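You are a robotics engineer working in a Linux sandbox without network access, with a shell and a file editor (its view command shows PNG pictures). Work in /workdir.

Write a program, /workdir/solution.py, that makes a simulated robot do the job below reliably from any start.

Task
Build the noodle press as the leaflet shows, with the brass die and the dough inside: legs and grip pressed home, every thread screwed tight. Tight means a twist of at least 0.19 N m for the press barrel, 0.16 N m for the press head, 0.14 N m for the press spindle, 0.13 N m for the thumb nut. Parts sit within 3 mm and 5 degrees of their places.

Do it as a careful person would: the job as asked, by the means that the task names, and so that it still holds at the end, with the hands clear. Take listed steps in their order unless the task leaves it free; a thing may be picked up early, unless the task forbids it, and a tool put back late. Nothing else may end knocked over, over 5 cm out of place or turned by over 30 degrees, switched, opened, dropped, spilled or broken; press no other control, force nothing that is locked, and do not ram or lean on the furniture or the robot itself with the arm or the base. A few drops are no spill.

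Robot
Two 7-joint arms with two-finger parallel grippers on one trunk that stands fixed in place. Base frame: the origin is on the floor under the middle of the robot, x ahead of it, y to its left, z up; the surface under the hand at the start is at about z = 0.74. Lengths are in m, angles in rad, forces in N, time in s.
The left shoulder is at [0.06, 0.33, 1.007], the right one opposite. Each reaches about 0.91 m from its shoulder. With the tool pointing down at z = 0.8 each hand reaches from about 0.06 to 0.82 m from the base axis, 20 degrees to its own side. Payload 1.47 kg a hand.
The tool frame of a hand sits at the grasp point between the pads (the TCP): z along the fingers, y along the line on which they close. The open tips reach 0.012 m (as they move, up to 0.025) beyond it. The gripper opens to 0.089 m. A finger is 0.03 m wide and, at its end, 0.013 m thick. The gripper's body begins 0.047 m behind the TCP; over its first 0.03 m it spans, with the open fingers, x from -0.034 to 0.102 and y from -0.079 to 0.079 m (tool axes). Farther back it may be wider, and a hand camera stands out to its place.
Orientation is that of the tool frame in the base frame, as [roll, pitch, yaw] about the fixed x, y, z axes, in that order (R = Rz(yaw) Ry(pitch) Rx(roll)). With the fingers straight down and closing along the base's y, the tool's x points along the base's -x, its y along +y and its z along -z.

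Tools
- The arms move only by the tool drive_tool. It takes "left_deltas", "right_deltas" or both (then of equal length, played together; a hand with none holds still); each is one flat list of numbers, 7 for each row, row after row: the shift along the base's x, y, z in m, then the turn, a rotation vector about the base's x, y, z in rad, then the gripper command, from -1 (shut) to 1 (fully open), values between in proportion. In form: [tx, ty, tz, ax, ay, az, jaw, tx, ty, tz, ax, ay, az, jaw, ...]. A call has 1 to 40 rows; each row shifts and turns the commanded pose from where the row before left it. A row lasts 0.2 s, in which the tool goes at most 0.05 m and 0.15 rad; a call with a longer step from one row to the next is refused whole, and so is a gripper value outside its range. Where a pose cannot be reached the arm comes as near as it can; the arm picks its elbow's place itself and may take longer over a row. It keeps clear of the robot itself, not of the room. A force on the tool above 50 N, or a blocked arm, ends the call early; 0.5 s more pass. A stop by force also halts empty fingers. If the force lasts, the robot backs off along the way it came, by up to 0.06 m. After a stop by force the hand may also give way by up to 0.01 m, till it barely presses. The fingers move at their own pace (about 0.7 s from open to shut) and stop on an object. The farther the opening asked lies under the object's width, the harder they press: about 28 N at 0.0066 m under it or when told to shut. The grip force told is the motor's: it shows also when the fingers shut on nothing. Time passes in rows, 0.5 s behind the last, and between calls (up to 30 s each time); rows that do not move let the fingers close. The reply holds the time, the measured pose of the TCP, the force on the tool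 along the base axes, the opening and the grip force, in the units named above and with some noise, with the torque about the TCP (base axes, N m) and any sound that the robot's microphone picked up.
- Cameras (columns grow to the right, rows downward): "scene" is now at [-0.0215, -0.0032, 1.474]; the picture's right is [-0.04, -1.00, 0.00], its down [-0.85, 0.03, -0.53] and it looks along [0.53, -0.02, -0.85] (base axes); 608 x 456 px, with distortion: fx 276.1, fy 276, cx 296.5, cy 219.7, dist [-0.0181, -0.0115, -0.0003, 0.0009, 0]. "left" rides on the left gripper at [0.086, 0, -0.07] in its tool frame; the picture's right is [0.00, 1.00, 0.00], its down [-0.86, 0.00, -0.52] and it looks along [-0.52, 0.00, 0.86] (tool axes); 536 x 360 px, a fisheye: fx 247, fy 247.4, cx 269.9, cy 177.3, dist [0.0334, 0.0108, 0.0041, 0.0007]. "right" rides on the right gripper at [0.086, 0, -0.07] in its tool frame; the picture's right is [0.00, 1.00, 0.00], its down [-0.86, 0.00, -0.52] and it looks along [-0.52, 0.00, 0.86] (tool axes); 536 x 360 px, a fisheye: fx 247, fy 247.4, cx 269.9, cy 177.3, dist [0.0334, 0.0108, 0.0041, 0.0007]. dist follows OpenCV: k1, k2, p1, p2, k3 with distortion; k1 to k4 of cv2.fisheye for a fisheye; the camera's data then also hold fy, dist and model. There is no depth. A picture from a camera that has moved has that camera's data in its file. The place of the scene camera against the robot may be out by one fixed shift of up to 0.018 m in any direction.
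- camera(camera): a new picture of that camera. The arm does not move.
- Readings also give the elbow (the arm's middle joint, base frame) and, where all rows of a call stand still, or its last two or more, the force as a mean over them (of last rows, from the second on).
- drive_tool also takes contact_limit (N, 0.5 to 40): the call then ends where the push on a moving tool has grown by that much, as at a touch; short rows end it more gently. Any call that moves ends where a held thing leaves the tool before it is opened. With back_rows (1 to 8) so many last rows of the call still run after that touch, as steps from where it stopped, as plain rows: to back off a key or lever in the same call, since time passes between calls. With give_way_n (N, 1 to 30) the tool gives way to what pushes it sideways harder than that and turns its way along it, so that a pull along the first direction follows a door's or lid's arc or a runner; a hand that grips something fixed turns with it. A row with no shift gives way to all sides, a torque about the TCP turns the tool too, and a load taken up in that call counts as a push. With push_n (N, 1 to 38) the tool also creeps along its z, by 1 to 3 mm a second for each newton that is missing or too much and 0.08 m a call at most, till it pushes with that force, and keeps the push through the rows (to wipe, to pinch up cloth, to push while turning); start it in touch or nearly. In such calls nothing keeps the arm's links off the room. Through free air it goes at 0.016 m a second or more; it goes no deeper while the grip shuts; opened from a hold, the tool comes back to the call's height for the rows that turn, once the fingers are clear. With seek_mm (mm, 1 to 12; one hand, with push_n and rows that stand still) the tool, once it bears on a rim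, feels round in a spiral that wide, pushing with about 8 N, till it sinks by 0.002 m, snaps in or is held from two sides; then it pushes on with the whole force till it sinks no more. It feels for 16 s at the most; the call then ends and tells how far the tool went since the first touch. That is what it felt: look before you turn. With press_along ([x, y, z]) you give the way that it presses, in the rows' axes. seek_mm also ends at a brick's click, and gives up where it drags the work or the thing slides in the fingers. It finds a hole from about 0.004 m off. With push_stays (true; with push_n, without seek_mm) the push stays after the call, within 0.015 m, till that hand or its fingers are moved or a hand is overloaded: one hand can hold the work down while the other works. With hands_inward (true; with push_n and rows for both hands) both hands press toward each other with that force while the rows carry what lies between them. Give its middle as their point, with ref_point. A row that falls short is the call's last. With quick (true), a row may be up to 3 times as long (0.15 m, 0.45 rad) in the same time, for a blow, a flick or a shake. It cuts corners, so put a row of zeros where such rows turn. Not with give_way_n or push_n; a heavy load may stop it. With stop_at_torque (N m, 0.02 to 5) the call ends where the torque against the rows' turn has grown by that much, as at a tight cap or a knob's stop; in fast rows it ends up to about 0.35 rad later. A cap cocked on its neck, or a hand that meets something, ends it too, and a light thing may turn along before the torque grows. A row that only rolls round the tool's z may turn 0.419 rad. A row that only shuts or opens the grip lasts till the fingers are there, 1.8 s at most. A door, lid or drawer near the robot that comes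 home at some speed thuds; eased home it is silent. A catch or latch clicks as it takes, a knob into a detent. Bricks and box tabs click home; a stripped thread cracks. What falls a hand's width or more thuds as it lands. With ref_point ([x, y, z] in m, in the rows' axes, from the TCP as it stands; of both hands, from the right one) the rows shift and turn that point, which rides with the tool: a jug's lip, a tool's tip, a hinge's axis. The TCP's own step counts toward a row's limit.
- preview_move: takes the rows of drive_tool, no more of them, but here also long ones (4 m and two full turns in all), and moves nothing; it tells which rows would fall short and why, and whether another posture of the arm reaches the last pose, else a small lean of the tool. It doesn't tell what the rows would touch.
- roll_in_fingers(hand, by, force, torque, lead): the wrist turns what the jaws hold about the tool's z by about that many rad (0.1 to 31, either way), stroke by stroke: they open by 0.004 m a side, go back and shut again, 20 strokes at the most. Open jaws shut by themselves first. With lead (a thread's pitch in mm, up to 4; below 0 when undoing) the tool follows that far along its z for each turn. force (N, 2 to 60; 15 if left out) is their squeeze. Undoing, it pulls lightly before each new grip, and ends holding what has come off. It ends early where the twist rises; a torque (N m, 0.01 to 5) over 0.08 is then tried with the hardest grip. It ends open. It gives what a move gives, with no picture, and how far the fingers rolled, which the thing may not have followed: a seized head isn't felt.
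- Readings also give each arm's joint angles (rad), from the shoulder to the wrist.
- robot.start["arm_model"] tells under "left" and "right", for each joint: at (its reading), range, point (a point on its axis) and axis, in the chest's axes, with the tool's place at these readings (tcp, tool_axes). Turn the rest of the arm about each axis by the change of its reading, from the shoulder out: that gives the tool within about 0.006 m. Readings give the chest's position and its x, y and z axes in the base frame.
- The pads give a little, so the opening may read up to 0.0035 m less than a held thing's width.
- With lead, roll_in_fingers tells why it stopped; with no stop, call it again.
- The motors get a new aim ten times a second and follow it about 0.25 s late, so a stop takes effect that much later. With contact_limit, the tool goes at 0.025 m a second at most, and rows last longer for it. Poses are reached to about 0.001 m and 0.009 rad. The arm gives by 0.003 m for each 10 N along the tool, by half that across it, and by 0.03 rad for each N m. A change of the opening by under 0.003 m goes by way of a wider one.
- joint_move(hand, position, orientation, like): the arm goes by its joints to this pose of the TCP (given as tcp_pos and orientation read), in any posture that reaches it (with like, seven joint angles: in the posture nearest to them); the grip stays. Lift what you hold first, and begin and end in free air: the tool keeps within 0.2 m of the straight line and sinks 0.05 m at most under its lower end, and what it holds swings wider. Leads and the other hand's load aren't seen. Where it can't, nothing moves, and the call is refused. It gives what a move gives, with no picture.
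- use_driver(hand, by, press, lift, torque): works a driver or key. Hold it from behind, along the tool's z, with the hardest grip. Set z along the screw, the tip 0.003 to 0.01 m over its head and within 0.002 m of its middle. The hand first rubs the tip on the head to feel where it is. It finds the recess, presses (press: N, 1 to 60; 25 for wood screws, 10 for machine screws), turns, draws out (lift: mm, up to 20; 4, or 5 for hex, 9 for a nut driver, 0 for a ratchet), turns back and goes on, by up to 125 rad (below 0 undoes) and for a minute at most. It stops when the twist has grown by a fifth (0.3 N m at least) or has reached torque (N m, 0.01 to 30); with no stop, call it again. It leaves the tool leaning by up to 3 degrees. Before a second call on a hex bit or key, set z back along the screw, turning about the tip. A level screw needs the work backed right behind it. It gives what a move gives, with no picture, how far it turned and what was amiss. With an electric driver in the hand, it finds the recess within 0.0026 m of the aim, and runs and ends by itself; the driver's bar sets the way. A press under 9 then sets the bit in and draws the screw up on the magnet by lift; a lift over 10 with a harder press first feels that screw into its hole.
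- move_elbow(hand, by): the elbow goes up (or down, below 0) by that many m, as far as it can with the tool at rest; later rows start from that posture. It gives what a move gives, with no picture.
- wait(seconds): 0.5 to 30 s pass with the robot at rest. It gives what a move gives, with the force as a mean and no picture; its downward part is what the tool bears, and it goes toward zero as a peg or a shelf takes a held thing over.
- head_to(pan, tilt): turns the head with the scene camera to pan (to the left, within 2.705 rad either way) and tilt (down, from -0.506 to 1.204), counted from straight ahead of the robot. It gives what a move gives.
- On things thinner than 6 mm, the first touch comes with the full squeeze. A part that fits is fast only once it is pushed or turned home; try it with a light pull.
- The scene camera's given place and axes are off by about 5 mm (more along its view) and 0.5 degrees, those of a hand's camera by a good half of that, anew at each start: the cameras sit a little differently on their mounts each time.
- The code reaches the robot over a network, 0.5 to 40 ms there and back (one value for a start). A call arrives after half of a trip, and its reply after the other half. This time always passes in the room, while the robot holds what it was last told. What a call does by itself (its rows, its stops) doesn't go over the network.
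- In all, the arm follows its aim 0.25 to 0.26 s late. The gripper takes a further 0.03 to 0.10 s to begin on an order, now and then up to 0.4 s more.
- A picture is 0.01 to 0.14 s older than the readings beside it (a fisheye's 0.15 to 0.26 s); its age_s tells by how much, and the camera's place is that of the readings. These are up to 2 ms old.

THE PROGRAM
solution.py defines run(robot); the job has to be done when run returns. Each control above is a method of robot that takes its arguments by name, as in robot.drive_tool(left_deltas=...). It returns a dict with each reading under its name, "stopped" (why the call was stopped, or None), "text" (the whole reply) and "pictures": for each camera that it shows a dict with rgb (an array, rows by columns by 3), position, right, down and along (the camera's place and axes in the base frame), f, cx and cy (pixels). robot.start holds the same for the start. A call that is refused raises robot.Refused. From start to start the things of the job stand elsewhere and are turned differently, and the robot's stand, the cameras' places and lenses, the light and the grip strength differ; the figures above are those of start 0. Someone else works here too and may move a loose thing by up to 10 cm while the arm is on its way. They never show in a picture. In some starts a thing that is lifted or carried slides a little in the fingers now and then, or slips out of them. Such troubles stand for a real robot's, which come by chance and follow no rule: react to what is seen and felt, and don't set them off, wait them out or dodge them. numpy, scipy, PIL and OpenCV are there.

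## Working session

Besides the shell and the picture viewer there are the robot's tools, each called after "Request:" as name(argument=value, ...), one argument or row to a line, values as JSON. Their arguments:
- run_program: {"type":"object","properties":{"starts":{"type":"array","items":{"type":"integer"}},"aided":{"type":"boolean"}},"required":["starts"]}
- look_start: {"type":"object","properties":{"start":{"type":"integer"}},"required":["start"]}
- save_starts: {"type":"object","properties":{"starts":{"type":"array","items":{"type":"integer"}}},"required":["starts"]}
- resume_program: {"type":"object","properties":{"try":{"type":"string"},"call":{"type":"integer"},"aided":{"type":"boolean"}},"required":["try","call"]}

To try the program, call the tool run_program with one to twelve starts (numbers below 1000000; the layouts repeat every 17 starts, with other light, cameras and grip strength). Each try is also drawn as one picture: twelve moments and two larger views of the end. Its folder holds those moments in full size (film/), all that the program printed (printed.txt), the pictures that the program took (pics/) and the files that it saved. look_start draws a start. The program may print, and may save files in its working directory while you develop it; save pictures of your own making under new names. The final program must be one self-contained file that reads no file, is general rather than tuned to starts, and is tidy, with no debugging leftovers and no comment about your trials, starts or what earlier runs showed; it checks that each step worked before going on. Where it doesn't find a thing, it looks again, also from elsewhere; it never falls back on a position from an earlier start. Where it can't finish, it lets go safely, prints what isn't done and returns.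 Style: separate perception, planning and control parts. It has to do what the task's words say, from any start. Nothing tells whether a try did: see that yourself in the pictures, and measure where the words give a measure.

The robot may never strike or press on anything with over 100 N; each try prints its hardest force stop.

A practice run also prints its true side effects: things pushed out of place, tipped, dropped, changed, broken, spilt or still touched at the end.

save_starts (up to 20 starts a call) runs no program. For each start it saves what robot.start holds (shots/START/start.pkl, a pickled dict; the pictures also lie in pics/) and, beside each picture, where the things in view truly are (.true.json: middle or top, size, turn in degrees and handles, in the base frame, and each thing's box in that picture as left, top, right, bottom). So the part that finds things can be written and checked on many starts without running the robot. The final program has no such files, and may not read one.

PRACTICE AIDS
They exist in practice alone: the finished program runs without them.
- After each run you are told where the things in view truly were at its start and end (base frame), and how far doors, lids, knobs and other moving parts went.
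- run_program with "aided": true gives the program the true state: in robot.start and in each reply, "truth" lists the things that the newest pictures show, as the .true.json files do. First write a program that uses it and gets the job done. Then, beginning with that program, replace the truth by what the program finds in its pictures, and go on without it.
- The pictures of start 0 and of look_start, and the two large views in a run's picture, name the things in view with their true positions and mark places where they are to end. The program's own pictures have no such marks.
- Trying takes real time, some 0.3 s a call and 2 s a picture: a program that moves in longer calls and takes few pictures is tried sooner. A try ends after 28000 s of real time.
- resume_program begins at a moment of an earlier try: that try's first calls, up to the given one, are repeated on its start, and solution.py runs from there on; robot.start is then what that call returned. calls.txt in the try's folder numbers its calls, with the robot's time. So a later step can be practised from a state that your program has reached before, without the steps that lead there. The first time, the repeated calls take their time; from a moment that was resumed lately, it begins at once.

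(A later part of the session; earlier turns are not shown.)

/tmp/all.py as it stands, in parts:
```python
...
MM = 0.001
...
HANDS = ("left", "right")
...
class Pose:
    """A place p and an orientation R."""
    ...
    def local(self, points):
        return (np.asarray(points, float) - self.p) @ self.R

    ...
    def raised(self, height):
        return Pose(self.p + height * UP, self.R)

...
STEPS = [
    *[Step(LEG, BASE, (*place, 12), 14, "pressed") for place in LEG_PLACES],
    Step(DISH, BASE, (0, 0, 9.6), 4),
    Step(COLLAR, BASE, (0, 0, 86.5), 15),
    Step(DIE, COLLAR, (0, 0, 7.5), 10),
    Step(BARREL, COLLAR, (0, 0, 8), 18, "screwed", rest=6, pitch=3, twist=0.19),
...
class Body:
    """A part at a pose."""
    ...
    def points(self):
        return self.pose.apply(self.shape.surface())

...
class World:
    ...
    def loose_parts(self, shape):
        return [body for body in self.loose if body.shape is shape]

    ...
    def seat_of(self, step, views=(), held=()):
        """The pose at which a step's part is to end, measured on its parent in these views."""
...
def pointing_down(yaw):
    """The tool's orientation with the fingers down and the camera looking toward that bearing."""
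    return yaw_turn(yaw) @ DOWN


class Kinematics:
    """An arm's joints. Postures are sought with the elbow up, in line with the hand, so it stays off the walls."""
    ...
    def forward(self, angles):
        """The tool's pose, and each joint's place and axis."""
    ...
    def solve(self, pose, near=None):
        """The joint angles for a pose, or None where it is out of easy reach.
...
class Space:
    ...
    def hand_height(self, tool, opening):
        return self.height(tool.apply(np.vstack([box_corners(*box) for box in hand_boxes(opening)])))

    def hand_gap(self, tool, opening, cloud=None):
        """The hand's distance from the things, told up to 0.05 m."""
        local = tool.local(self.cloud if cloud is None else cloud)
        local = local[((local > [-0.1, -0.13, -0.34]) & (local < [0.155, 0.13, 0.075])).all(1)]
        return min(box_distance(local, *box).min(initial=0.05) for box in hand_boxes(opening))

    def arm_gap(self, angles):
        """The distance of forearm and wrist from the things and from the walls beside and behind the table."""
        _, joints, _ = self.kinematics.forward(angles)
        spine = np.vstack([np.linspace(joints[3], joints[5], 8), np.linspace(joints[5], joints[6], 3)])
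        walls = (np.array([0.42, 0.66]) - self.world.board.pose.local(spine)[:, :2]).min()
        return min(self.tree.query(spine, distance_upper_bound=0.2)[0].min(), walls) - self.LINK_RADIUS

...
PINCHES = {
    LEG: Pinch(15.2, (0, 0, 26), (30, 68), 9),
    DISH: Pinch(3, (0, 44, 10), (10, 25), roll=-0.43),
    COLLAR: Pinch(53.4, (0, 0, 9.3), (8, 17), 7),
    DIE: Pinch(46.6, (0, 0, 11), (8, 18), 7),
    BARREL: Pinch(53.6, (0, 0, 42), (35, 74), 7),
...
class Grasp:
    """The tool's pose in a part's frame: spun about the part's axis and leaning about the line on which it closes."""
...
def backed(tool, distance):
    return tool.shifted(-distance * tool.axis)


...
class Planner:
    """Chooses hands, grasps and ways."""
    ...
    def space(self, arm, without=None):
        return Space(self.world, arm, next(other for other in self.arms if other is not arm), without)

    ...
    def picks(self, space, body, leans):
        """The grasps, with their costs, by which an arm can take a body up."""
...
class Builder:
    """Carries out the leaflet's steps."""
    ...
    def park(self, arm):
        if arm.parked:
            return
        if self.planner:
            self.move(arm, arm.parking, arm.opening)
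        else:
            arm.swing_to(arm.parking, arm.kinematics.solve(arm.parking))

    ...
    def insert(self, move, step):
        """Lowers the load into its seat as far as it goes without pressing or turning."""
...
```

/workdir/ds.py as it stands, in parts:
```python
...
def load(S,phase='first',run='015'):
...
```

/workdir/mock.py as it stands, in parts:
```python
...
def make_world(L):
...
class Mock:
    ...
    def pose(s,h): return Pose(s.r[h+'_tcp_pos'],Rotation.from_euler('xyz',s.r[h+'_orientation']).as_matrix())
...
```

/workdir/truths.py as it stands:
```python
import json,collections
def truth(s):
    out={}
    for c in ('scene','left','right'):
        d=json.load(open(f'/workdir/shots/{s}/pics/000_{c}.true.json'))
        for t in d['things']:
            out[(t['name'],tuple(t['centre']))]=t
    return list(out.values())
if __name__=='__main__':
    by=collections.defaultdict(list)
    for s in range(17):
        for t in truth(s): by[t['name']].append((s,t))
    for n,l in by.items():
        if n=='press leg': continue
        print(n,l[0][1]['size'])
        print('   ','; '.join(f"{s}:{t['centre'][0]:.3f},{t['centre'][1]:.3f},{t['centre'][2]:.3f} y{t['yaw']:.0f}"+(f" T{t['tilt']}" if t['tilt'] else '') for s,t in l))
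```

```bash
cd /workdir; export OMP_NUM_THREADS=1 OPENBLAS_NUM_THREADS=1; (timeout 1500 python3 mock.py 2 3 4 5 6 7 8 9 10 11 12 13 14 15 16 > o1.txt 2>&1 &) ; python3 truths.py; sleep 540; cat o1.txt
```

```text
press base [0.184, 0.184, 0.026]
    0:0.430,-0.030,0.763 y-90; 1:0.430,0.020,0.763 y-90; 2:0.426,0.100,0.763 y180; 3:0.380,0.020,0.763 y-90; 4:0.480,0.020,0.763 y-90; 5:0.530,0.020,0.763 y-90; 6:0.507,0.105,0.763 y-173; 7:0.348,0.007,0.763 y-179; 8:0.480,0.070,0.763 y-90; 9:0.530,0.120,0.763 y-90; 10:0.469,0.025,0.763 y177; 11:0.351,-0.036,0.763 y84; 12:0.476,0.017,0.763 y-90; 13:0.480,-0.030,0.763 y-90; 14:0.361,0.113,0.763 y-92; 15:0.380,0.070,0.763 y-90; 16:0.480,0.070,0.763 y-90
noodle dish [0.106, 0.103, 0.026]
    0:0.312,0.286,0.763 y-1; 1:0.448,0.389,0.763 y-117; 2:0.332,0.482,0.763 y35; 3:0.353,0.394,0.763 y77; 4:0.389,0.368,0.763 y-78; 5:0.480,0.370,0.763 y-90; 6:0.381,0.480,0.763 y-130; 7:0.340,0.392,0.763 y-73; 8:0.381,0.455,0.763 y-89; 9:0.480,0.470,0.763 y-90; 10:0.338,0.372,0.763 y89; 11:0.345,0.322,0.763 y36; 12:0.439,0.386,0.763 y101; 13:0.498,0.336,0.763 y178; 14:0.422,0.484,0.763 y29; 15:0.363,0.441,0.763 y-5; 16:0.484,0.424,0.763 y-36
three-armed collar [0.147, 0.13, 0.017]
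    0:0.463,0.157,0.758 y93; 1:0.401,0.220,0.758 y-84; 2:0.441,0.311,0.758 y-75; 3:0.396,0.219,0.758 y-162; 4:0.448,0.210,0.758 y-90; 5:0.498,0.210,0.758 y-90; 6:0.448,0.310,0.758 y-90; 7:0.378,0.219,0.758 y147; 8:0.475,0.283,0.758 y-70; 9:0.551,0.308,0.758 y12; 10:0.398,0.210,0.758 y-90; 11:0.366,0.156,0.758 y9; 12:0.436,0.216,0.758 y-100; 13:0.410,0.178,0.758 y28; 14:0.398,0.310,0.758 y-90; 15:0.348,0.260,0.758 y-90; 16:0.423,0.244,0.758 y-177
brass die [0.047, 0.047, 0.018]
    0:0.591,-0.306,0.759 y-39; 1:0.472,-0.266,0.759 y-50; 2:0.381,-0.136,0.759 y144; 3:0.421,-0.270,0.759 y38; 4:0.651,-0.248,0.759 y-127; 5:0.415,-0.396,0.759 y83; 6:0.527,-0.320,0.756 y118 T20; 7:0.521,-0.372,0.759 y-66; 8:0.656,-0.077,0.759 y-98; 9:0.674,-0.092,0.759 y-121; 10:0.326,-0.109,0.759 y156; 11:0.335,-0.442,0.759 y1; 12:0.365,-0.262,0.759 y124; 13:0.410,-0.264,0.759 y92; 14:0.608,0.099,0.759 y133; 15:0.224,0.011,0.756 y-114 T19; 16:0.524,-0.341,0.759 y33
rice dough [0.039, 0.039, 0.04]
    0:0.495,-0.400,0.770 y-112; 1:0.506,-0.373,0.770 y36; 2:0.596,-0.303,0.770 y-139; 3:0.412,-0.340,0.770 y-105; 4:0.365,-0.406,0.770 y-106; 5:0.589,-0.189,0.770 y-93; 6:0.548,-0.109,0.770 y-109; 7:0.294,-0.255,0.770 y87; 8:0.653,-0.342,0.770 y96; 9:0.734,-0.332,0.760 y96; 10:0.495,-0.181,0.770 y-116; 11:0.344,-0.342,0.770 y4; 12:0.517,-0.411,0.770 y116; 13:0.648,-0.288,0.770 y165; 14:0.357,-0.058,0.770 y-23; 15:0.485,-0.345,0.770 y-44; 16:0.383,-0.347,0.770 y54
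piston [0.047, 0.047, 0.028]
    0:0.375,-0.450,0.764 y-5; 1:0.609,-0.429,0.759 y-44 T15; 2:0.559,-0.220,0.764 y-21; 3:0.319,-0.408,0.764 y147; 4:0.324,-0.343,0.761 y173 T21; 5:0.528,-0.215,0.764 y-173; 6:0.395,-0.194,0.764 y-156; 7:0.486,-0.175,0.764 y-77; 8:0.585,-0.098,0.764 y-19; 9:0.429,-0.198,0.764 y71; 10:0.594,-0.421,0.761 y-169 T21; 11:0.479,-0.396,0.764 y-147; 12:0.545,-0.246,0.764 y107; 13:0.657,-0.444,0.764 y37; 14:0.461,-0.222,0.764 y-63; 15:0.405,-0.155,0.764 y-32; 16:0.477,-0.222,0.764 y-86
crank [0.081, 0.022, 0.029]
    0:0.279,-0.140,0.763 y146 T15; 1:0.460,-0.435,0.754 y8; 2:0.288,0.204,0.764 y101; 3:0.271,-0.315,0.764 y-26; 4:0.348,-0.021,0.764 y103; 5:0.526,-0.290,0.764 y-23; 6:0.332,0.076,0.764 y41 T15; 7:0.312,-0.152,0.764 y94; 8:0.321,-0.216,0.760 y-111 T19; 9:0.370,-0.106,0.760 y-111 T18; 10:0.604,0.021,0.764 y-93; 11:0.295,-0.263,0.764 y7; 12:0.403,-0.135,0.764 y-99; 13:0.646,-0.187,0.764 y110; 14:0.292,-0.240,0.764 y139; 15:0.239,-0.107,0.764 y52; 16:0.651,0.057,0.764 y-35
press barrel [0.062, 0.062, 0.075]
    0:0.344,-0.327,0.787 y-111; 1:0.598,0.018,0.787 y-126; 2:0.425,-0.293,0.787 y162; 3:0.538,0.037,0.787 y166; 4:0.318,-0.215,0.784 y-4 T15; 5:0.694,-0.307,0.787 y68; 6:0.620,-0.050,0.787 y-90; 7:0.551,-0.017,0.787 y152; 8:0.384,-0.112,0.787 y69; 9:0.701,0.148,0.787 y50; 10:0.578,-0.127,0.787 y-85; 11:0.516,-0.178,0.787 y71; 12:0.570,-0.159,0.787 y-123; 13:0.519,-0.481,0.784 y-111 T13; 14:0.390,-0.325,0.785 y169 T16; 15:0.397,-0.375,0.785 y-116 T16; 16:0.566,-0.111,0.787 y59
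press head [0.062, 0.062, 0.035]
    0:0.589,-0.430,0.767 y-44; 1:0.548,-0.173,0.767 y119; 2:0.554,-0.132,0.767 y-54; 3:0.516,-0.271,0.767 y-23; 4:0.546,-0.350,0.767 y-180; 5:0.709,0.086,0.767 y-2; 6:0.615,-0.257,0.767 y-26; 7:0.294,-0.399,0.767 y-135; 8:0.498,-0.196,0.767 y-93; 9:0.515,-0.308,0.767 y-69; 10:0.576,-0.234,0.767 y-112; 11:0.573,-0.399,0.767 y140; 12:0.595,-0.332,0.767 y-12; 13:0.556,-0.202,0.767 y-94; 14:0.481,-0.323,0.765 y-84 T15; 15:0.549,-0.227,0.767 y16; 16:0.604,-0.211,0.767 y-82
press spindle [0.028, 0.028, 0.093]
    0:0.302,0.076,0.796 y145; 1:0.663,0.293,0.786 y-150; 2:0.567,0.141,0.796 y-120; 3:0.616,0.325,0.786 y-81; 4:0.313,0.276,0.786 y-168; 5:0.582,0.331,0.796 y26; 6:0.350,0.208,0.796 y134; 7:0.594,0.082,0.786 y178; 8:0.669,0.023,0.796 y47; 9:0.630,0.519,0.796 y-164; 10:0.652,0.168,0.786 y-46; 11:0.617,0.128,0.796 y20; 12:0.710,0.299,0.786 y48; 13:0.699,0.259,0.786 y176; 14:0.664,0.229,0.786 y-17; 15:0.270,0.377,0.796 y124; 16:0.660,0.184,0.796 y-95
thumb nut [0.026, 0.026, 0.016]
    0:0.508,-0.228,0.758 y-71; 1:0.272,-0.047,0.748 y-24; 2:0.265,-0.077,0.752 y95 T90; 3:0.297,-0.236,0.758 y39; 4:0.604,-0.438,0.748 y-168; 5:0.607,-0.420,0.750 y-18 T22; 6:0.325,-0.207,0.751 y-147 T45; 7:0.434,-0.300,0.758 y42; 8:0.446,-0.380,0.748 y-16; 9:0.586,-0.252,0.758 y-53; 10:0.262,-0.052,0.748 y-80; 11:0.276,-0.185,0.752 y42 T52; 12:0.322,-0.139,0.752 y113 T52; 13:0.467,-0.355,0.758 y-169; 14:0.596,0.015,0.758 y133; 15:0.474,-0.196,0.758 y-48; 16:0.650,-0.025,0.758 y-28
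wooden grip [0.022, 0.022, 0.033]
    0:0.269,-0.346,0.757 y94; 1:0.383,-0.420,0.757 y14; 2:0.626,-0.188,0.766 y139; 3:0.449,-0.430,0.750 y167 T85; 4:0.456,-0.396,0.766 y-77; 5:0.677,-0.376,0.766 y-68; 6:0.356,-0.288,0.766 y41; 7:0.492,-0.433,0.757 y97; 8:0.626,-0.201,0.766 y131; 9:0.411,-0.015,0.766 y128; 10:0.294,-0.323,0.767 y-59; 11:0.498,-0.296,0.766 y78; 12:0.444,-0.389,0.766 y-145; 13:0.319,-0.251,0.751 y-92 T87; 14:0.491,-0.073,0.766 y-168; 15:0.290,-0.377,0.757 y63; 16:0.384,-0.193,0.766 y-47
steel die [0.047, 0.047, 0.018]
    0:0.425,-0.185,0.759 y-90; 4:0.475,-0.135,0.759 y-90; 5:0.525,-0.135,0.759 y-90; 6:0.475,-0.035,0.759 y-90; 7:0.375,-0.135,0.759 y-90; 9:0.525,-0.035,0.759 y-90; 10:0.425,-0.135,0.759 y-90; 11:0.425,-0.185,0.759 y-90; 12:0.472,-0.138,0.759 y-90; 13:0.475,-0.185,0.759 y-90; 14:0.425,-0.035,0.759 y-90; 15:0.375,-0.085,0.759 y-90; 16:0.475,-0.085,0.759 y-90
green board [0.86, 0.35, 0.01]
    1:0.460,0.020,0.745 y-90; 8:0.510,0.070,0.745 y-90
wooden block [0.27, 0.06, 0.03]
    2:0.574,0.396,0.765 y-89; 3:0.530,0.295,0.765 y-90
LAYOUT 2 missing [] survey t 40
   leg[l c-1.2]8s leg[l c-1.2] leg[l c-1.2] dish[l c0.4]8s collar[l c-0.7] brass die[l c0.9] barrel[r* c-1.2,r c-1.2]12s dough[r c0.7] piston[r c1.2] head[r c-1.2] spindle[r c-0.7]8s crank[l c0.8 d-4] thumb nut[l c-0.5] grip[r* c-1.2,r c-1.2]18s
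   robot s 391 cpu 93
LAYOUT 3 missing [] survey t 40
  !! spindle [] Trouble('no hand can bring the spindle to its place') 
  !! crank ['l* c0.6'] Trouble('there is no free way') 
  !! grip [] Trouble('no hand can bring the grip to its place') 
   leg[l c-1.2]9s leg[l c-1.2]6s leg[l c-1.2] dish[l c0.4]7s collar[l c-0.7] brass die[l c1.3]7s barrel[l c-1.2] dough[r* c-0.8,r c0.7]16s piston[r c1.2] head[r c-1.2] spindle[]18s crank[l* c0.6] thumb nut[r c-1.1] grip[]
   robot s 291 cpu 91
LAYOUT 4 missing [] survey t 40
  !! spindle ['r c-0.8'] Trouble('there is no free way') 
   leg[l c-0.5 l15 d10]28s leg[l c-1.2] leg[l c-1.2] dish[l c0.4]8s collar[l c-0.7] brass die[r* c-0.7,r c0.9]14s barrel[r* c-0.7 l-15 d10,r c-1.2]24s dough[r c0.7] piston[r* c-0.5 l-15 d4,r c1.2]31s head[r c-1.2] spindle[r c-0.8] crank[r c1.8] thumb nut[r c-0.9] grip[r c-1.2]
   robot s 377 cpu 136
LAYOUT 5 missing [] survey t 40
  !! head [] Trouble('no hand can bring the head to its place') 
   leg[l c-1.1] leg[l c-1.2] leg[l c-1.2] dish[l c0.4]8s collar[l c-0.7] brass die[r* c-0.7,r c0.9]22s barrel[r c-1.2] dough[r c0.7] piston[r c1.2] head[] spindle[r c1.1 l45 d10,r* c-1.0]27s crank[r c0.6] thumb nut[r c0.0 d-4] grip[r c-0.9]
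   robot s 347 cpu 99
LAYOUT 6 missing [] survey t 40
  !! brass die ['r* c0.4 l30 d6'] Trouble('no hand can bring the brass die to its place') 
  !! thumb nut ['l c2.2 d-4'] Trouble('there is no free way') 
  !! grip ['l c-0.8'] Trouble('there is no free way') 
   leg[l c-1.2] leg[l c-1.2] leg[l c-1.2] dish[l c0.4]6s collar[l c-0.7] brass die[r* c0.4 l30 d6]33s barrel[r c-1.1] dough[r c0.8] piston[r c1.3] head[r c-1.0] spindle[r c-0.7]8s crank[l c1.8 d-4] thumb nut[l c2.2 d-4] grip[l c-0.8]
   robot s 322 cpu 85
LAYOUT 7 missing [] survey t 40
   leg[l c-1.2] leg[l c-1.2] leg[l c-1.2] dish[l c0.4] collar[l c-0.7] brass die[r* c-0.7,r c0.8]21s barrel[r c-1.2] dough[r c0.7] piston[r c1.2] head[r c-1.2] spindle[r c-0.9]6s crank[l c0.0] thumb nut[r* c-1.1,r c-1.1]20s grip[r c-0.1]
   robot s 393 cpu 88
LAYOUT 8 missing ['steel die'] survey t 40
  !! brass die [] Trouble('no hand can bring the brass die to its place') 
   leg[l c-1.2] leg[l c-1.2] leg[l c-1.2] dish[l c0.4] collar[l c-0.7] brass die[]14s barrel[l c-1.2] dough[r* c-0.8,r c0.7]12s piston[r c1.2] head[r c-1.2] spindle[r c-0.5 l15 d10,r* c-1.1]29s crank[l c0.7 d-2] thumb nut[r* c0.4,r c-1.0]14s grip[r c-1.2]
   robot s 376 cpu 103
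LAYOUT 9 missing [] survey t 38
  !! barrel [] Trouble('no hand can bring the barrel to its place') 
  !! spindle [] Trouble('no hand can bring the spindle to its place') 
  !! crank [] Trouble('no hand can bring the crank to its place') 
  !! thumb nut [] Trouble('no hand can bring the thumb nut to its place') 
  !! grip [] Trouble('no hand can bring the grip to its place') 
   leg[l c-1.2] leg[l c-1.0] leg[l c-1.2] dish[l c0.4]6s collar[l c-0.7] brass die[r* c-0.3,r c1.3]14s barrel[] dough[r c1.3] piston[r c1.5] head[r c-0.8] spindle[]20s crank[]50s thumb nut[]29s grip[]42s
   robot s 246 cpu 191
LAYOUT 10 missing [] survey t 40
  !! grip ['l c-0.8'] Trouble('there is no free way') 
   leg[l c-0.5 l15 d10]24s leg[l c-1.2] leg[l c-1.2] dish[l c0.4]7s collar[l c-0.7] brass die[l c0.8] barrel[l c-0.8] dough[l c0.9] piston[r* c-0.5 l15 d4,r c1.3]27s head[r c-1.2] spindle[r c0.0 l15 d10,r* c-1.2]20s crank[l c1.8] thumb nut[l c-0.1] grip[l c-0.8]
   robot s 351 cpu 110
```

```bash
cd /workdir; sleep 200; tail -n +38 o1.txt; cat > /tmp/r.py <<'E'
import sys; sys.path.insert(0,'/workdir')
from mock import *
st=pickle.load(open('shots/0/start.pkl','rb'))
K=Kinematics(st,'left'); print(K.limits.T); print(K.shoulder); print(K.forward(np.zeros(7))[1], K.forward(np.zeros(7))[0].p)
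for z in (0.77,0.8,0.85,0.9,0.95,1.0,1.03,1.06,1.1):
    out=[]
    for r in np.arange(0.3,0.9,0.005):
        q=K.solve(Pose([K.shoulder[0]+r,K.shoulder[1],z],pointing_down(math.pi)))
        if q is not None: out.append((r,q))
    print(z,round(out[0][0],3),round(out[-1][0],3),out[-1][1])
for L in range(17):
    s=pickle.load(open(f'shots/{L}/start.pkl','rb')); T=truths.truth(L); c=[t['centre'] for t in T if t['name']=='press base'][0]
    print(L,np.array(s['chest position']),[round(float(np.linalg.norm((Kinematics(s,h).shoulder-c)[:2])),3) for h in HANDS])
E
export OMP_NUM_THREADS=1 OPENBLAS_NUM_THREADS=1; python3 /tmp/r.py
```

```text
   robot s 246 cpu 191
LAYOUT 10 missing [] survey t 40
  !! grip ['l c-0.8'] Trouble('there is no free way') 
   leg[l c-0.5 l15 d10]24s leg[l c-1.2] leg[l c-1.2] dish[l c0.4]7s collar[l c-0.7] brass die[l c0.8] barrel[l c-0.8] dough[l c0.9] piston[r* c-0.5 l15 d4,r c1.3]27s head[r c-1.2] spindle[r c0.0 l15 d10,r* c-1.2]20s crank[l c1.8] thumb nut[l c-0.1] grip[l c-0.8]
   robot s 351 cpu 110
LAYOUT 11 missing [] survey t 40
  !! crank [] Trouble('no hand can bring the crank to its place') 
   leg[l c-1.2] leg[l c-1.2] leg[l c-1.2] dish[l c0.4]6s collar[l c-0.7] brass die[r* c-0.7,r c0.9]18s barrel[r c-1.2] dough[r c0.7] piston[r c1.2] head[r c-1.2] spindle[r c-0.4 l15 d10,r* c-1.2]18s crank[] thumb nut[r* c2.1 l-45,r c-1.1]11s grip[r c-1.2]
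   robot s 380 cpu 83
LAYOUT 12 missing [] survey t 40
  !! spindle [] Trouble('no hand can bring the spindle to its place') 
   leg[l c-0.5 l15 d10]27s leg[l c-1.2] leg[l c-1.2] dish[l c0.4]6s collar[l c-0.7] brass die[l c1.0] barrel[l c-0.6] dough[r* c-0.8,r c0.7]13s piston[r c1.2] head[r c-1.2] spindle[]10s crank[r c1.0] thumb nut[r c1.8 d-6] grip[r c-1.1]
   robot s 339 cpu 83
LAYOUT 13 missing [] survey t 40
  !! grip [] Trouble('no hand can bring the grip to its place') 
   leg[l c-0.5 l15 d10]14s leg[l c-1.2] leg[l c-1.2] dish[l c0.4] collar[l c-0.7] brass die[l c1.2] barrel[r* c-0.4 l15 d10,r c-1.2]17s dough[r c0.7] piston[r c1.2] head[r c-1.2] spindle[r c2.2 l60 d10,r* c-1.2]11s crank[r c1.3] thumb nut[r c-1.1] grip[]
   robot s 365 cpu 62
LAYOUT 14 missing [] survey t 38
  !! barrel ['l* c0.1 l30 d10'] Trouble('there is no free way') 
  !! crank ['l c1.2'] Trouble('there is no free way') 
   leg[l c-1.2] leg[l c-1.2] leg[l c-1.2] dish[l c0.4] collar[l c-0.7] brass die[l c0.9] barrel[l* c0.1 l30 d10]13s dough[l c0.7] piston[l c1.5] head[l* c0.4 l30 d4,l c-1.2]18s spindle[l c-1.2] crank[l c1.2] thumb nut[r* c-1.1,r c-1.1]9s grip[r c-1.1]
   robot s 338 cpu 62
LAYOUT 15 missing [] survey t 38
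  !! spindle ['r c-0.3 l15 d10'] Trouble('there is no free way') 
   leg[l c-1.2] leg[l c-1.2] leg[l c-1.2] dish[l c0.4] collar[l c-0.7] brass die[l c1.2] barrel[l* c1.3 l45 d10,l c-1.2]14s dough[r* c-0.8,r c0.7]7s piston[r c1.2] head[r c-1.2] spindle[r c-0.3 l15 d10]8s crank[r c1.7] thumb nut[r c-1.1] grip[r c0.0 d-2]
   robot s 351 cpu 50
LAYOUT 16 missing [] survey t 40
   leg[l c-1.2] leg[l c-1.2] leg[l c-1.2] dish[l c0.4] collar[l c-0.7] brass die[r* c-0.7,r c0.9]9s barrel[r c-1.2] dough[r c0.7] piston[r c1.2] head[r c-1.2] spindle[r c0.5 l30 d10,r* c-1.1]15s crank[r* c-0.2,r c0.5] thumb nut[r c-0.7] grip[r c-1.2]
   robot s 397 cpu 49
[[-3.054 -2.025 -3.054 -0.052 -3.054 -1.658 -3.054]
 [ 3.054  2.059  3.054  3.159  3.054  3.107  3.054]]
[0.06  0.33  1.007]
[[ 0.06   0.33   1.007]
 [ 0.06   0.33   1.007]
 [ 0.06   0.33   1.3  ]
 [ 0.113  0.33   1.3  ]
 [ 0.035  0.33   1.643]
 [ 0.035  0.33   1.643]
 [-0.041  0.33   1.74 ]] [-0.041  0.33   1.889]
0.77 0.3 0.715 [ 0.     1.186  0.     0.754 -0.     1.201 -0.   ]
0.8 0.3 0.71 [ 0.     1.106  0.     0.814 -0.     1.221 -0.   ]
0.85 0.3 0.705 [ 0.     1.028  0.     0.812 -0.     1.301 -0.   ]
0.9 0.3 0.695 [ 0.     0.941  0.     0.824 -0.     1.376 -0.   ]
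0.95 0.3 0.685 [ 0.     0.89   0.     0.771 -0.     1.48  -0.   ]
1.0 0.3 0.665 [ 0.     0.788  0.     0.803 -0.     1.55  -0.   ]
1.03 0.3 0.655 [ 0.     0.763  0.     0.758 -0.     1.62  -0.   ]
1.06 0.3 0.64 [ 0.     0.71   0.     0.76  -0.     1.672 -0.   ]
1.1 0.3 0.615 [ 0.     0.622  0.     0.786 -0.     1.733 -0.   ]
0 [0.    0.    1.007] [0.516, 0.476]
1 [0.    0.    1.007] [0.483, 0.509]
2 [-0.    -0.     1.007] [0.432, 0.565]
3 [-0.     0.     1.007] [0.446, 0.474]
4 [-0.    -0.     1.007] [0.522, 0.547]
5 [ 0.    -0.     1.007] [0.563, 0.586]
6 [0.    0.    1.007] [0.5, 0.624]
7 [-0.    -0.     1.007] [0.433, 0.443]
8 [ 0.    -0.     1.007] [0.494, 0.58]
9 [-0.     0.     1.007] [0.515, 0.651]
10 [0.    0.    1.007] [0.51, 0.541]
11 [0.    0.    1.007] [0.468, 0.413]
12 [-0.     0.     1.007] [0.521, 0.542]
13 [-0.     0.     1.007] [0.553, 0.516]
14 [0.    0.    1.007] [0.371, 0.535]
15 [-0.    -0.     1.007] [0.412, 0.512]
16 [0.    0.    1.007] [0.494, 0.58]
```

```bash
cd /workdir; cat > dbg.py <<'E'
from mock import *
import collections
def setup(L,name):
    r=Mock(L); b=Builder(r); r.b=b
    for a in b.arms: b.park(a)
    b.world=w=make_world(L); b.planner=Planner(w,b.arms)
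    for step in STEPS:
        if step.shape.name==name: return r,b,step
        c=w.loose_parts(step.shape); w.loose.remove(c[0]); w.press.append(Body(step.shape,w.seat_of(step)))
def why(b,step):
    body=b.world.loose_parts(step.shape)[0]; P=b.planner
    print('body',body.pose.p,'tilt',round(body.pose.tilt,2),'board-local',b.world.board.pose.local(body.pose.p))
    for arm in b.arms:
        sp=P.space(arm,body); print(' ',arm.hand,'dist',np.linalg.norm((arm.kinematics.shoulder-body.pose.p)[:2]).round(3))
        for leans in ((0.0,),P.LEANS):
            pk=sorted(P.picks(sp,body,leans),key=lambda p:p[0]); print('    picks',len(pk),[(round(c,1),round(math.degrees(g.spin)),round(math.degrees(g.lean))) for c,g in pk[:5]])
        pinch=PINCHES[body.shape]; row=[]
        for spin in pinch.spins[::2] if len(pinch.spins)>2 else pinch.spins:
            g=Grasp(body.shape,spin,0,0,0); t=body.pose@g.tool; q=arm.kinematics.solve(t)
            row.append(f"{math.degrees(spin):.0f}:h{sp.hand_height(t,pinch.opening)*1e3:.0f}/g{sp.hand_gap(t,pinch.opening)*1e3:.0f}/"+('X' if q is None else f'a{sp.arm_gap(q)*1e3:.0f}'))
        print('    ',' '.join(row))
if __name__=='__main__':
    for a in sys.argv[1:]:
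        L,n=a.split(':'); print('==',a); r,b,step=setup(int(L),n); why(b,step)
E
export OMP_NUM_THREADS=1 OPENBLAS_NUM_THREADS=1; python3 dbg.py 1:spindle 3:spindle 12:spindle 9:spindle 5:head "8:brass die" 9:barrel 3:grip 13:grip 11:crank 1:crank "1:thumb nut"
```

```text
== 1:spindle
body [0.662 0.293 0.74 ] tilt 0.0 board-local [0.202 0.273 0.   ]
  left dist 0.604
    picks 23 [(np.float64(-1.2), 150, 0), (np.float64(-1.2), 135, 0), (np.float64(-1.2), 165, 0), (np.float64(-1.2), 120, 0), (np.float64(-1.2), 180, 0)]
    picks 121 [(np.float64(-0.8), 150, 15), (np.float64(-0.8), 135, 15), (np.float64(-0.8), 165, 15), (np.float64(-0.8), 120, 15), (np.float64(-0.8), 180, 15)]
     0:h44/g30/a130 30:h44/g26/a130 60:h44/g28/a130 90:h44/g26/a130 120:h44/g30/a130 150:h54/g41/a130 180:h44/g30/a130 210:h44/g26/a130 240:h44/g28/a130 270:h44/g26/a130 300:h44/g30/a130 330:h54/g41/X
  right dist 0.867
    picks 0 []
    picks 0 []
     0:h44/g30/X 30:h44/g26/X 60:h44/g28/X 90:h44/g26/X 120:h44/g30/X 150:h54/g41/X 180:h44/g30/X 210:h44/g26/X 240:h44/g28/X 270:h44/g26/X 300:h44/g30/X 330:h54/g41/X
== 3:spindle
body [0.617 0.325 0.74 ] tilt 0.0 board-local [0.205 0.306 0.   ]
  left dist 0.557
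    picks 23 [(np.float64(-1.2), 165, 0), (np.float64(-1.2), 180, 0), (np.float64(-1.2), 150, 0), (np.float64(-1.2), 195, 0), (np.float64(-1.2), 135, 0)]
    picks 127 [(np.float64(-0.8), 165, 15), (np.float64(-0.8), 180, 15), (np.float64(-0.8), 195, -15), (np.float64(-0.8), 135, -15), (np.float64(-0.8), 150, 15)]
     0:h54/g39/a131 30:h44/g30/a131 60:h44/g28/a131 90:h44/g29/a131 120:h44/g29/a131 150:h54/g36/a131 180:h54/g39/a131 210:h44/g30/a131 240:h44/g28/a131 270:h44/g29/a131 300:h44/g29/a131 330:h54/g36/a131
  right dist 0.859
    picks 0 []
    picks 0 []
     0:h54/g39/X 30:h44/g30/X 60:h44/g28/X 90:h44/g29/X 120:h44/g29/X 150:h54/g36/X 180:h54/g39/X 210:h44/g30/X 240:h44/g28/X 270:h44/g29/X 300:h44/g29/X 330:h54/g36/X
== 12:spindle
body [0.71  0.299 0.74 ] tilt 0.0 board-local [ 0.207  0.28  -0.   ]
  left dist 0.651
    picks 22 [(np.float64(-1.1), 135, 0), (np.float64(-1.1), 120, 0), (np.float64(-1.1), 150, 0), (np.float64(-1.1), 105, 0), (np.float64(-1.1), 165, 0)]
    picks 99 [(np.float64(-0.8), 135, 15), (np.float64(-0.8), 120, 15), (np.float64(-0.8), 150, 15), (np.float64(-0.8), 105, 15), (np.float64(-0.8), 165, 15)]
     0:h43/g30/a131 30:h43/g30/a131 60:h43/g29/a131 90:h43/g31/a131 120:h53/g39/a131 150:h53/g37/a131 180:h43/g30/a131 210:h43/g30/a131 240:h43/g29/a131 270:h43/g31/a131 300:h53/g39/X 330:h53/g37/a131
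  right dist 0.904
    picks 0 []
    picks 0 []
     0:h43/g30/X 30:h43/g30/X 60:h43/g29/X 90:h43/g31/X 120:h53/g39/X 150:h53/g37/X 180:h43/g30/X 210:h43/g30/X 240:h43/g29/X 270:h43/g31/X 300:h53/g39/X 330:h53/g37/X
== 9:spindle
body [0.63  0.519 0.75 ] tilt 0.0 board-local [0.07  0.399 0.01 ]
  left dist 0.601
    picks 23 [(np.float64(-1.2), 195, 0), (np.float64(-1.2), 180, 0), (np.float64(-1.2), 210, 0), (np.float64(-1.2), 165, 0), (np.float64(-1.2), 225, 0)]
    picks 115 [(np.float64(-0.8), 195, 15), (np.float64(-0.8), 180, 15), (np.float64(-0.8), 210, 15), (np.float64(-0.8), 165, 15), (np.float64(-0.8), 225, 15)]
     0:h54/g25/a107 30:h54/g24/a107 60:h54/g24/a107 90:h54/g24/a107 120:h54/g24/a107 150:h54/g25/a107 180:h54/g25/a107 210:h54/g24/a107 240:h54/g24/a107 270:h54/g24/a107 300:h54/g24/a107 330:h54/g25/a107
  right dist 1.022
    picks 0 []
    picks 0 []
     0:h54/g25/X 30:h54/g24/X 60:h54/g24/X 90:h54/g24/X 120:h54/g24/X 150:h54/g25/X 180:h54/g25/X 210:h54/g24/X 240:h54/g24/X 270:h54/g24/X 300:h54/g24/X 330:h54/g25/X
== 5:head
body [0.709 0.087 0.75 ] tilt 0.0 board-local [0.148 0.067 0.01 ]
  left dist 0.693
    picks 22 [(np.float64(-0.8), 165, 0), (np.float64(-0.8), 150, 0), (np.float64(-0.8), 180, 0), (np.float64(-0.8), 135, 0), (np.float64(-0.8), 195, 0)]
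    picks 51 [(np.float64(-0.8), 165, 15), (np.float64(-0.8), 150, 15), (np.float64(-0.8), 180, 15), (np.float64(-0.8), 135, 15), (np.float64(-0.8), 195, 15)]
     0:h21/g25/a88 30:h21/g11/a88 60:h21/g22/a88 90:h21/g22/a88 120:h21/g22/a88 150:h21/g22/a88 180:h21/g25/a88 210:h21/g22/a88 240:h21/g22/a88 270:h21/g22/a88 300:h21/g22/a88 330:h21/g22/X
  right dist 0.771
    picks 0 []
    picks 17 [(np.float64(-0.3), 210, 15), (np.float64(-0.3), 225, 15), (np.float64(-0.2), 195, 15), (np.float64(-0.2), 240, 30), (np.float64(-0.2), 240, 15)]
     0:h21/g25/X 30:h21/g11/X 60:h21/g22/X 90:h21/g22/X 120:h21/g22/X 150:h21/g22/X 180:h21/g25/X 210:h21/g22/X 240:h21/g22/X 270:h21/g22/X 300:h21/g22/X 330:h21/g22/X
== 8:brass die
body [ 0.656 -0.077  0.75 ] tilt 0.0 board-local [ 0.146 -0.147  0.01 ]
  left dist 0.722
    picks 0 []
    picks 34 [(np.float64(-0.6), 255, 15), (np.float64(-0.6), 270, 15), (np.float64(-0.6), 240, 15), (np.float64(-0.5), 285, 15), (np.float64(-0.3), 300, 15)]
     0:h13/g0/X 30:h13/g13/X 60:h13/g13/X 90:h13/g17/X 120:h13/g15/X 150:h13/g15/X 180:h13/g11/X 210:h13/g13/X 240:h13/g13/X 270:h13/g6/X 300:h13/g6/X 330:h13/g15/X
  right dist 0.647
    picks 20 [(np.float64(-0.7), 330, 0), (np.float64(-0.6), 240, 0), (np.float64(-0.6), 315, 0), (np.float64(-0.5), 225, 0), (np.float64(-0.5), 30, 0)]
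    picks 63 [(np.float64(-0.7), 300, 15), (np.float64(-0.7), 285, 15), (np.float64(-0.7), 270, 15), (np.float64(-0.6), 315, 15), (np.float64(-0.6), 255, 15)]
     0:h13/g0/a70 30:h13/g13/a70 60:h13/g13/a70 90:h13/g17/a70 120:h13/g15/X 150:h13/g15/a70 180:h13/g11/a70 210:h13/g13/a70 240:h13/g13/a70 270:h13/g6/a70 300:h13/g6/a70 330:h13/g15/a70
== 9:barrel
body [0.701 0.148 0.75 ] tilt 0.0 board-local [0.141 0.029 0.01 ]
  left dist 0.667
    picks 23 [(np.float64(-1.0), 165, 0), (np.float64(-1.0), 150, 0), (np.float64(-1.0), 180, 0), (np.float64(-1.0), 135, 0), (np.float64(-1.0), 195, 0)]
    picks 72 [(np.float64(-0.8), 165, 15), (np.float64(-0.8), 150, 15), (np.float64(-0.8), 180, 15), (np.float64(-0.8), 135, 15), (np.float64(-0.8), 195, 15)]
     0:h45/g11/a87 30:h45/g11/a87 60:h45/g34/a87 90:h45/g21/a87 120:h45/g21/a87 150:h45/g35/a87 180:h45/g50/a87 210:h45/g47/a87 240:h45/g36/a87 270:h45/g21/a87 300:h45/g21/a87 330:h45/g33/a87
  right dist 0.8
    picks 0 []
    picks 19 [(np.float64(-0.1), 210, 30), (np.float64(-0.1), 225, 30), (np.float64(-0.0), 195, 30), (np.float64(0.2), 180, 30), (np.float64(0.2), 255, 30)]
     0:h45/g11/X 30:h45/g11/X 60:h45/g34/X 90:h45/g21/X 120:h45/g21/X 150:h45/g35/X 180:h45/g50/X 210:h45/g47/X 240:h45/g36/X 270:h45/g21/X 300:h45/g21/X 330:h45/g33/X
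== 3:grip
body [ 0.445 -0.447  0.749] tilt 1.5 board-local [ 0.036 -0.466  0.009]
  left dist 0.867
    picks 0 []
    picks 0 []
     0:h-41/g0/X 30:h-54/g0/X 60:h-62/g2/X 90:h-55/g0/X 120:h-63/g6/X 150:h-95/g0/X 180:h-100/g0/X 210:h-99/g0/X 240:h-74/g2/X 270:h-55/g13/X 300:h-62/g6/X 330:h-57/g0/X
  right dist 0.402
    picks 0 []
    picks 0 []
     0:h-41/g0/a35 30:h-54/g0/a35 60:h-62/g2/a35 90:h-55/g0/a35 120:h-63/g6/a35 150:h-95/g0/a35 180:h-100/g0/a35 210:h-99/g0/a35 240:h-74/g2/a35 270:h-55/g13/a35 300:h-62/g6/a35 330:h-57/g0/a35
== 13:grip
body [ 0.302 -0.252  0.75 ] tilt 1.53 board-local [-0.209 -0.222  0.01 ]
  left dist 0.631
    picks 0 []
    picks 0 []
     0:h-51/g0/X 30:h-56/g0/X 60:h-63/g0/X 90:h-60/g0/X 120:h-64/g0/X 150:h-92/g0/X 180:h-104/g0/X 210:h-103/g0/X 240:h-84/g0/X 270:h-61/g0/X 300:h-63/g0/X 330:h-63/g0/X
  right dist 0.254
    picks 0 []
    picks 0 []
     0:h-51/g0/a-25 30:h-56/g0/a-25 60:h-63/g0/a-25 90:h-60/g0/a-25 120:h-64/g0/a-25 150:h-92/g0/a-25 180:h-104/g0/a-25 210:h-103/g0/a-25 240:h-84/g0/a-25 270:h-61/g0/a-25 300:h-63/g0/a-25 330:h-63/g0/a-25
== 11:crank
body [ 0.266 -0.266  0.75 ] tilt 0.0 board-local [-0.195 -0.236  0.01 ]
  left dist 0.631
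    picks 2 [(np.float64(-0.5), 180, 0), (np.float64(0.7), 0, 0)]
    picks 5 [(np.float64(-0.3), 180, -15), (np.float64(0.2), 180, 15), (np.float64(0.4), 180, -30), (np.float64(1.3), 0, -15), (np.float64(1.7), 0, 15)]
     0:h3/g4/a86 180:h13/g9/a75
  right dist 0.215
    picks 0 []
    picks 2 [(np.float64(-0.5), 180, -15), (np.float64(0.0), 180, -30)]
     0:h3/g4/X 180:h13/g9/X
== 1:crank
body [ 0.433 -0.439  0.74 ] tilt 0.0 board-local [-0.029 -0.459 -0.   ]
  left dist 0.854
    picks 0 []
    picks 0 []
     0:h-7/g0/X 180:h-7/g2/X
  right dist 0.388
    picks 0 []
    picks 0 []
     0:h-7/g0/a88 180:h-7/g2/a85
== 1:thumb nut
body [ 0.271 -0.047  0.74 ] tilt 0.0 board-local [-0.19  -0.067  0.   ]
  left dist 0.432
    picks 0 []
    picks 24 [(np.float64(0.4), 0, -30), (np.float64(0.8), 180, 30), (np.float64(1.0), 15, -30), (np.float64(1.0), 345, -30), (np.float64(1.1), 0, -15)]
     0:h-4/g0/a71 30:h-4/g0/a71 60:h-4/g0/a71 90:h-4/g5/a71 120:h-4/g0/a71 150:h-4/g0/a71 180:h-4/g0/a71 210:h-4/g0/a71 240:h-4/g0/a71 270:h-4/g5/a71 300:h-4/g0/X 330:h-4/g0/a71
  right dist 0.353
    picks 0 []
    picks 24 [(np.float64(0.4), 0, -30), (np.float64(0.9), 180, 30), (np.float64(0.9), 15, -30), (np.float64(1.0), 345, -30), (np.float64(1.1), 0, -15)]
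     0:h-4/g0/a71 30:h-4/g0/a71 60:h-4/g0/X 90:h-4/g5/a71 120:h-4/g0/a71 150:h-4/g0/a71 180:h-4/g0/a71 210:h-4/g0/a71 240:h-4/g0/a71 270:h-4/g5/a71 300:h-4/g0/a71 330:h-4/g0/a71
```

```bash
cd /workdir; cat > /tmp/d2.py <<'E'
import sys; sys.path.insert(0,'/workdir')
from dbg import *
for L,n in ((1,'spindle'),(3,'spindle'),(5,'head'),(9,'barrel'),(8,'brass die'),(11,'crank')):
    r,b,step=setup(L,n); body=b.world.loose_parts(step.shape)[0]; seat=b.world.seat_of(step).raised(step.rest)
    print(L,n,seat.p)
    for arm in b.arms:
        sp=b.planner.space(arm,body); row=[]
        for spin in np.arange(0,6.28,math.pi/4):
            g=Grasp(body.shape,spin,0,0,0); t=seat@g.tool; q=arm.kinematics.solve(t); o=PINCHES[body.shape].width+0.008
            q2=None if q is None else arm.kinematics.solve(backed(t,g.standoff),q)
            row.append(f"{math.degrees(spin):.0f}:h{sp.hand_height(t,o)*1e3:.0f}/g{sp.hand_gap(t,o)*1e3:.0f}/"+('X' if q is None else f'a{sp.arm_gap(q)*1e3:.0f}')+('Y' if q2 is None else ''))
        print('  ',arm.hand,round(g.standoff,3),' '.join(row))
E
export OMP_NUM_THREADS=1 OPENBLAS_NUM_THREADS=1; python3 /tmp/d2.py
```

```text
1 spindle [0.43  0.021 0.928]
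   left 0.056 0:h231/g36/a322 45:h231/g36/a322 90:h231/g36/a322 135:h231/g36/a322 180:h231/g36/a322 225:h231/g36/a322 270:h231/g36/a322 315:h231/g36/XY
   right 0.056 0:h231/g36/a386 45:h231/g36/XY 90:h231/g36/a386 135:h231/g36/a386 180:h231/g36/a386 225:h231/g36/a386 270:h231/g36/a386 315:h231/g36/a386
3 spindle [0.379 0.02  0.929]
   left 0.056 0:h231/g36/a300 45:h231/g36/a300 90:h231/g36/a300 135:h231/g36/a300 180:h231/g36/a300 225:h231/g36/a300 270:h231/g36/a300 315:h231/g36/XY
   right 0.056 0:h231/g36/a386 45:h231/g36/XY 90:h231/g36/a386 135:h231/g36/a386 180:h231/g36/a386 225:h231/g36/a386 270:h231/g36/a386 315:h231/g36/a386
5 head [0.53  0.021 0.914]
   left 0.031 0:h184/g15/a125 45:h184/g15/a125 90:h184/g15/a125 135:h184/g15/a125 180:h184/g15/a125 225:h184/g15/a125 270:h184/g15/a125 315:h184/g15/XY
   right 0.031 0:h184/g15/a125 45:h184/g15/XY 90:h184/g15/a125 135:h184/g15/a125 180:h184/g15/a125 225:h184/g15/a125 270:h184/g15/a125 315:h184/g15/a125
9 barrel [0.53  0.121 0.851]
   left 0.048 0:h144/g33/a385 45:h144/g33/a385 90:h144/g33/a385 135:h144/g33/a385 180:h144/g33/a385 225:h144/g33/a385 270:h144/g33/a385 315:h144/g33/a385
   right 0.048 0:h144/g33/a385 45:h144/g33/XY 90:h144/g33/a385 135:h144/g33/a385 180:h144/g33/a385 225:h144/g33/a385 270:h144/g33/a385 315:h144/g33/a385
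8 brass die [0.48  0.07  0.844]
   left 0.022 0:h106/g3/a111 45:h106/g3/a111 90:h106/g3/a111 135:h106/g3/a111 180:h106/g3/a111 225:h106/g3/a111 270:h106/g3/a111 315:h106/g3/a111
   right 0.022 0:h106/g3/a111 45:h106/g3/XY 90:h106/g3/a111 135:h106/g3/a111 180:h106/g3/a111 225:h106/g3/a111 270:h106/g3/a111 315:h106/g3/a111
11 crank [ 0.351 -0.035  0.988]
   left 0.042 0:h240/g4/a91 45:h240/g4/a91 90:h240/g4/a91 135:h240/g4/a91 180:h240/g4/a91 225:h240/g4/a91 270:h240/g4/a91 315:h240/g4/a91
   right 0.042 0:h240/g4/XY 45:h240/g4/a90 90:h240/g4/a90 135:h240/g4/a90 180:h240/g4/a90 225:h240/g4/a90 270:h240/g4/a90 315:h240/g4/a90
```

```bash
cd /workdir; cat > /tmp/d3.py <<'E'
import sys; sys.path.insert(0,'/workdir')
from dbg import *
for L,n in ((3,'grip'),(13,'grip')):
    r,b,step=setup(L,n); body=b.world.loose_parts(step.shape)[0]
    print(L,n,b.world.board.pose.local(body.middle),b.world.board.pose.R.T@body.pose.axis, body.points()[:,2].min())
    arm=b.arms[1]; sp=b.planner.space(arm,body); up=body.pose.R[2,:2]; s0=math.atan2(up[1],up[0]); print(len(sp.cloud),len(b.world.clutter))
    for spin,lean in ((s0,1.047),(s0+math.pi,-1.047),(s0,0.785)):
        for d in (4,2,0,-2,-4):
            g=Grasp(body.shape,spin,0,lean,d*MM); t=body.pose@g.tool; q=arm.kinematics.solve(t); o=g.pinch.opening
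            print(f"  {lean} d{d} ax{t.axis} hold{g.hold*1e3:.0f} h{sp.hand_height(t,o)*1e3:.0f}/{sp.hand_height(t,g.pinch.width)*1e3:.0f} g{sp.hand_gap(t,o)*1e3:.0f} own{sp.hand_gap(t,o,body.points())*1e3:.0f} "+('X' if q is None else f'a{sp.arm_gap(q)*1e3:.0f} {q}'))
E
export OMP_NUM_THREADS=1 OPENBLAS_NUM_THREADS=1; python3 /tmp/d3.py; ls runs/015_start105 runs/015_start105/film | head -30
```

```text
3 grip [ 0.04 -0.45  0.01] [0.217 0.974 0.069] 0.7400469496564166
28205 8708
  1.047 d4 ax[-0.097 -0.429 -0.898] hold15 h-9/-9 g0 own7 a101 [-0.044  0.241  0.     2.403 -0.716  0.719 -0.793]
  1.047 d2 ax[-0.097 -0.429 -0.898] hold11 h-7/-8 g0 own7 a103 [-0.041  0.236  0.     2.403 -0.711  0.724 -0.797]
  1.047 d0 ax[-0.097 -0.429 -0.898] hold7 h-5/-6 g0 own7 a105 [-0.038  0.232  0.     2.403 -0.706  0.729 -0.8  ]
  1.047 d-2 ax[-0.097 -0.429 -0.898] hold4 h-3/-4 g0 own7 a107 [-0.036  0.227  0.     2.402 -0.701  0.734 -0.803]
  1.047 d-4 ax[-0.097 -0.429 -0.898] hold0 h-2/-2 g2 own7 a109 [-0.033  0.222  0.     2.402 -0.696  0.738 -0.806]
  -1.047 d4 ax[-0.097 -0.429 -0.898] hold15 h-9/-9 g0 own7 a101 [-0.045  0.241  0.     2.403 -0.716  0.72   2.348]
  -1.047 d2 ax[-0.097 -0.429 -0.898] hold11 h-7/-8 g0 own7 a103 [-0.042  0.236  0.     2.403 -0.711  0.724  2.345]
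  -1.047 d0 ax[-0.097 -0.429 -0.898] hold7 h-5/-6 g0 own7 a105 [-0.039  0.232  0.     2.402 -0.706  0.729  2.342]
  -1.047 d-2 ax[-0.097 -0.429 -0.898] hold4 h-3/-4 g0 own7 a107 [-0.036  0.227  0.     2.402 -0.701  0.734  2.338]
  -1.047 d-4 ax[-0.097 -0.429 -0.898] hold0 h-2/-2 g2 own7 a109 [-0.033  0.222  0.     2.402 -0.696  0.738  2.335]
  0.785 d4 ax[-0.145 -0.641 -0.754] hold13 h-15/-15 g0 own7 a97 [ 0.099  0.361  0.     2.299 -0.863  0.963 -0.565]
  0.785 d2 ax[-0.145 -0.641 -0.754] hold10 h-14/-14 g0 own7 a99 [ 0.103  0.358  0.     2.298 -0.858  0.967 -0.568]
  0.785 d0 ax[-0.145 -0.641 -0.754] hold7 h-12/-12 g0 own7 a101 [ 0.107  0.355  0.     2.297 -0.854  0.971 -0.57 ]
  0.785 d-2 ax[-0.145 -0.641 -0.754] hold5 h-11/-11 g0 own7 a103 [ 0.11   0.351  0.     2.296 -0.849  0.975 -0.573]
  0.785 d-4 ax[-0.145 -0.641 -0.754] hold2 h-9/-9 g0 own7 a105 [ 0.114  0.348  0.     2.295 -0.845  0.979 -0.575]
13 grip [-0.193 -0.221  0.011] [0.999 0.028 0.036] 0.7399508810697584
28093 8596
  1.047 d4 ax[-0.468 -0.014 -0.884] hold15 h-9/-10 g0 own7 a88 [0.218 0.165 0.    2.48  0.106 0.979 0.108]
  1.047 d2 ax[-0.468 -0.014 -0.884] hold11 h-7/-8 g0 own7 a90 [0.217 0.163 0.    2.476 0.105 0.985 0.108]
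  1.047 d0 ax[-0.468 -0.014 -0.884] hold7 h-6/-6 g0 own7 a91 [0.217 0.16  0.    2.473 0.105 0.992 0.109]
  1.047 d-2 ax[-0.468 -0.014 -0.884] hold4 h-4/-5 g0 own7 a92 [0.216 0.157 0.    2.469 0.104 0.998 0.109]
  1.047 d-4 ax[-0.468 -0.014 -0.884] hold0 h-2/-3 g1 own7 a93 [0.215 0.155 0.    2.465 0.103 1.005 0.11 ]
  -1.047 d4 ax[-0.468 -0.014 -0.884] hold15 h-9/-10 g0 own7 X
  -1.047 d2 ax[-0.468 -0.014 -0.884] hold11 h-7/-8 g0 own7 X
  -1.047 d0 ax[-0.468 -0.014 -0.884] hold7 h-6/-6 g0 own7 X
  -1.047 d-2 ax[-0.468 -0.014 -0.884] hold4 h-4/-5 g0 own7 X
  -1.047 d-4 ax[-0.468 -0.014 -0.884] hold0 h-2/-3 g1 own7 X
  0.785 d4 ax[-0.681 -0.02  -0.732] hold13 h-19/-19 g0 own7 a54 [0.19  0.395 0.    2.226 0.115 1.265 0.084]
  0.785 d2 ax[-0.681 -0.02  -0.732] hold10 h-18/-18 g0 own7 a55 [0.19  0.394 0.    2.221 0.114 1.271 0.084]
  0.785 d0 ax[-0.681 -0.02  -0.732] hold7 h-16/-16 g0 own7 a56 [0.189 0.394 0.    2.215 0.114 1.277 0.084]
  0.785 d-2 ax[-0.681 -0.02  -0.732] hold5 h-15/-15 g0 own7 a58 [0.188 0.393 0.    2.21  0.113 1.283 0.085]
  0.785 d-4 ax[-0.681 -0.02  -0.732] hold2 h-13/-13 g0 own7 a59 [0.188 0.393 0.    2.205 0.112 1.288 0.085]
runs/015_start105:
calls.txt
film
film.png
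log.txt
pics
printed.txt
rec.pkl
solution.py

runs/015_start105/film:
00_0s.png
01_21s.png
02_34s.png
03_47s.png
04_65s.png
05_77s.png
06_98s.png
07_112s.png
08_131s.png
09_156s.png
10_174s.png
11_200s.png
```

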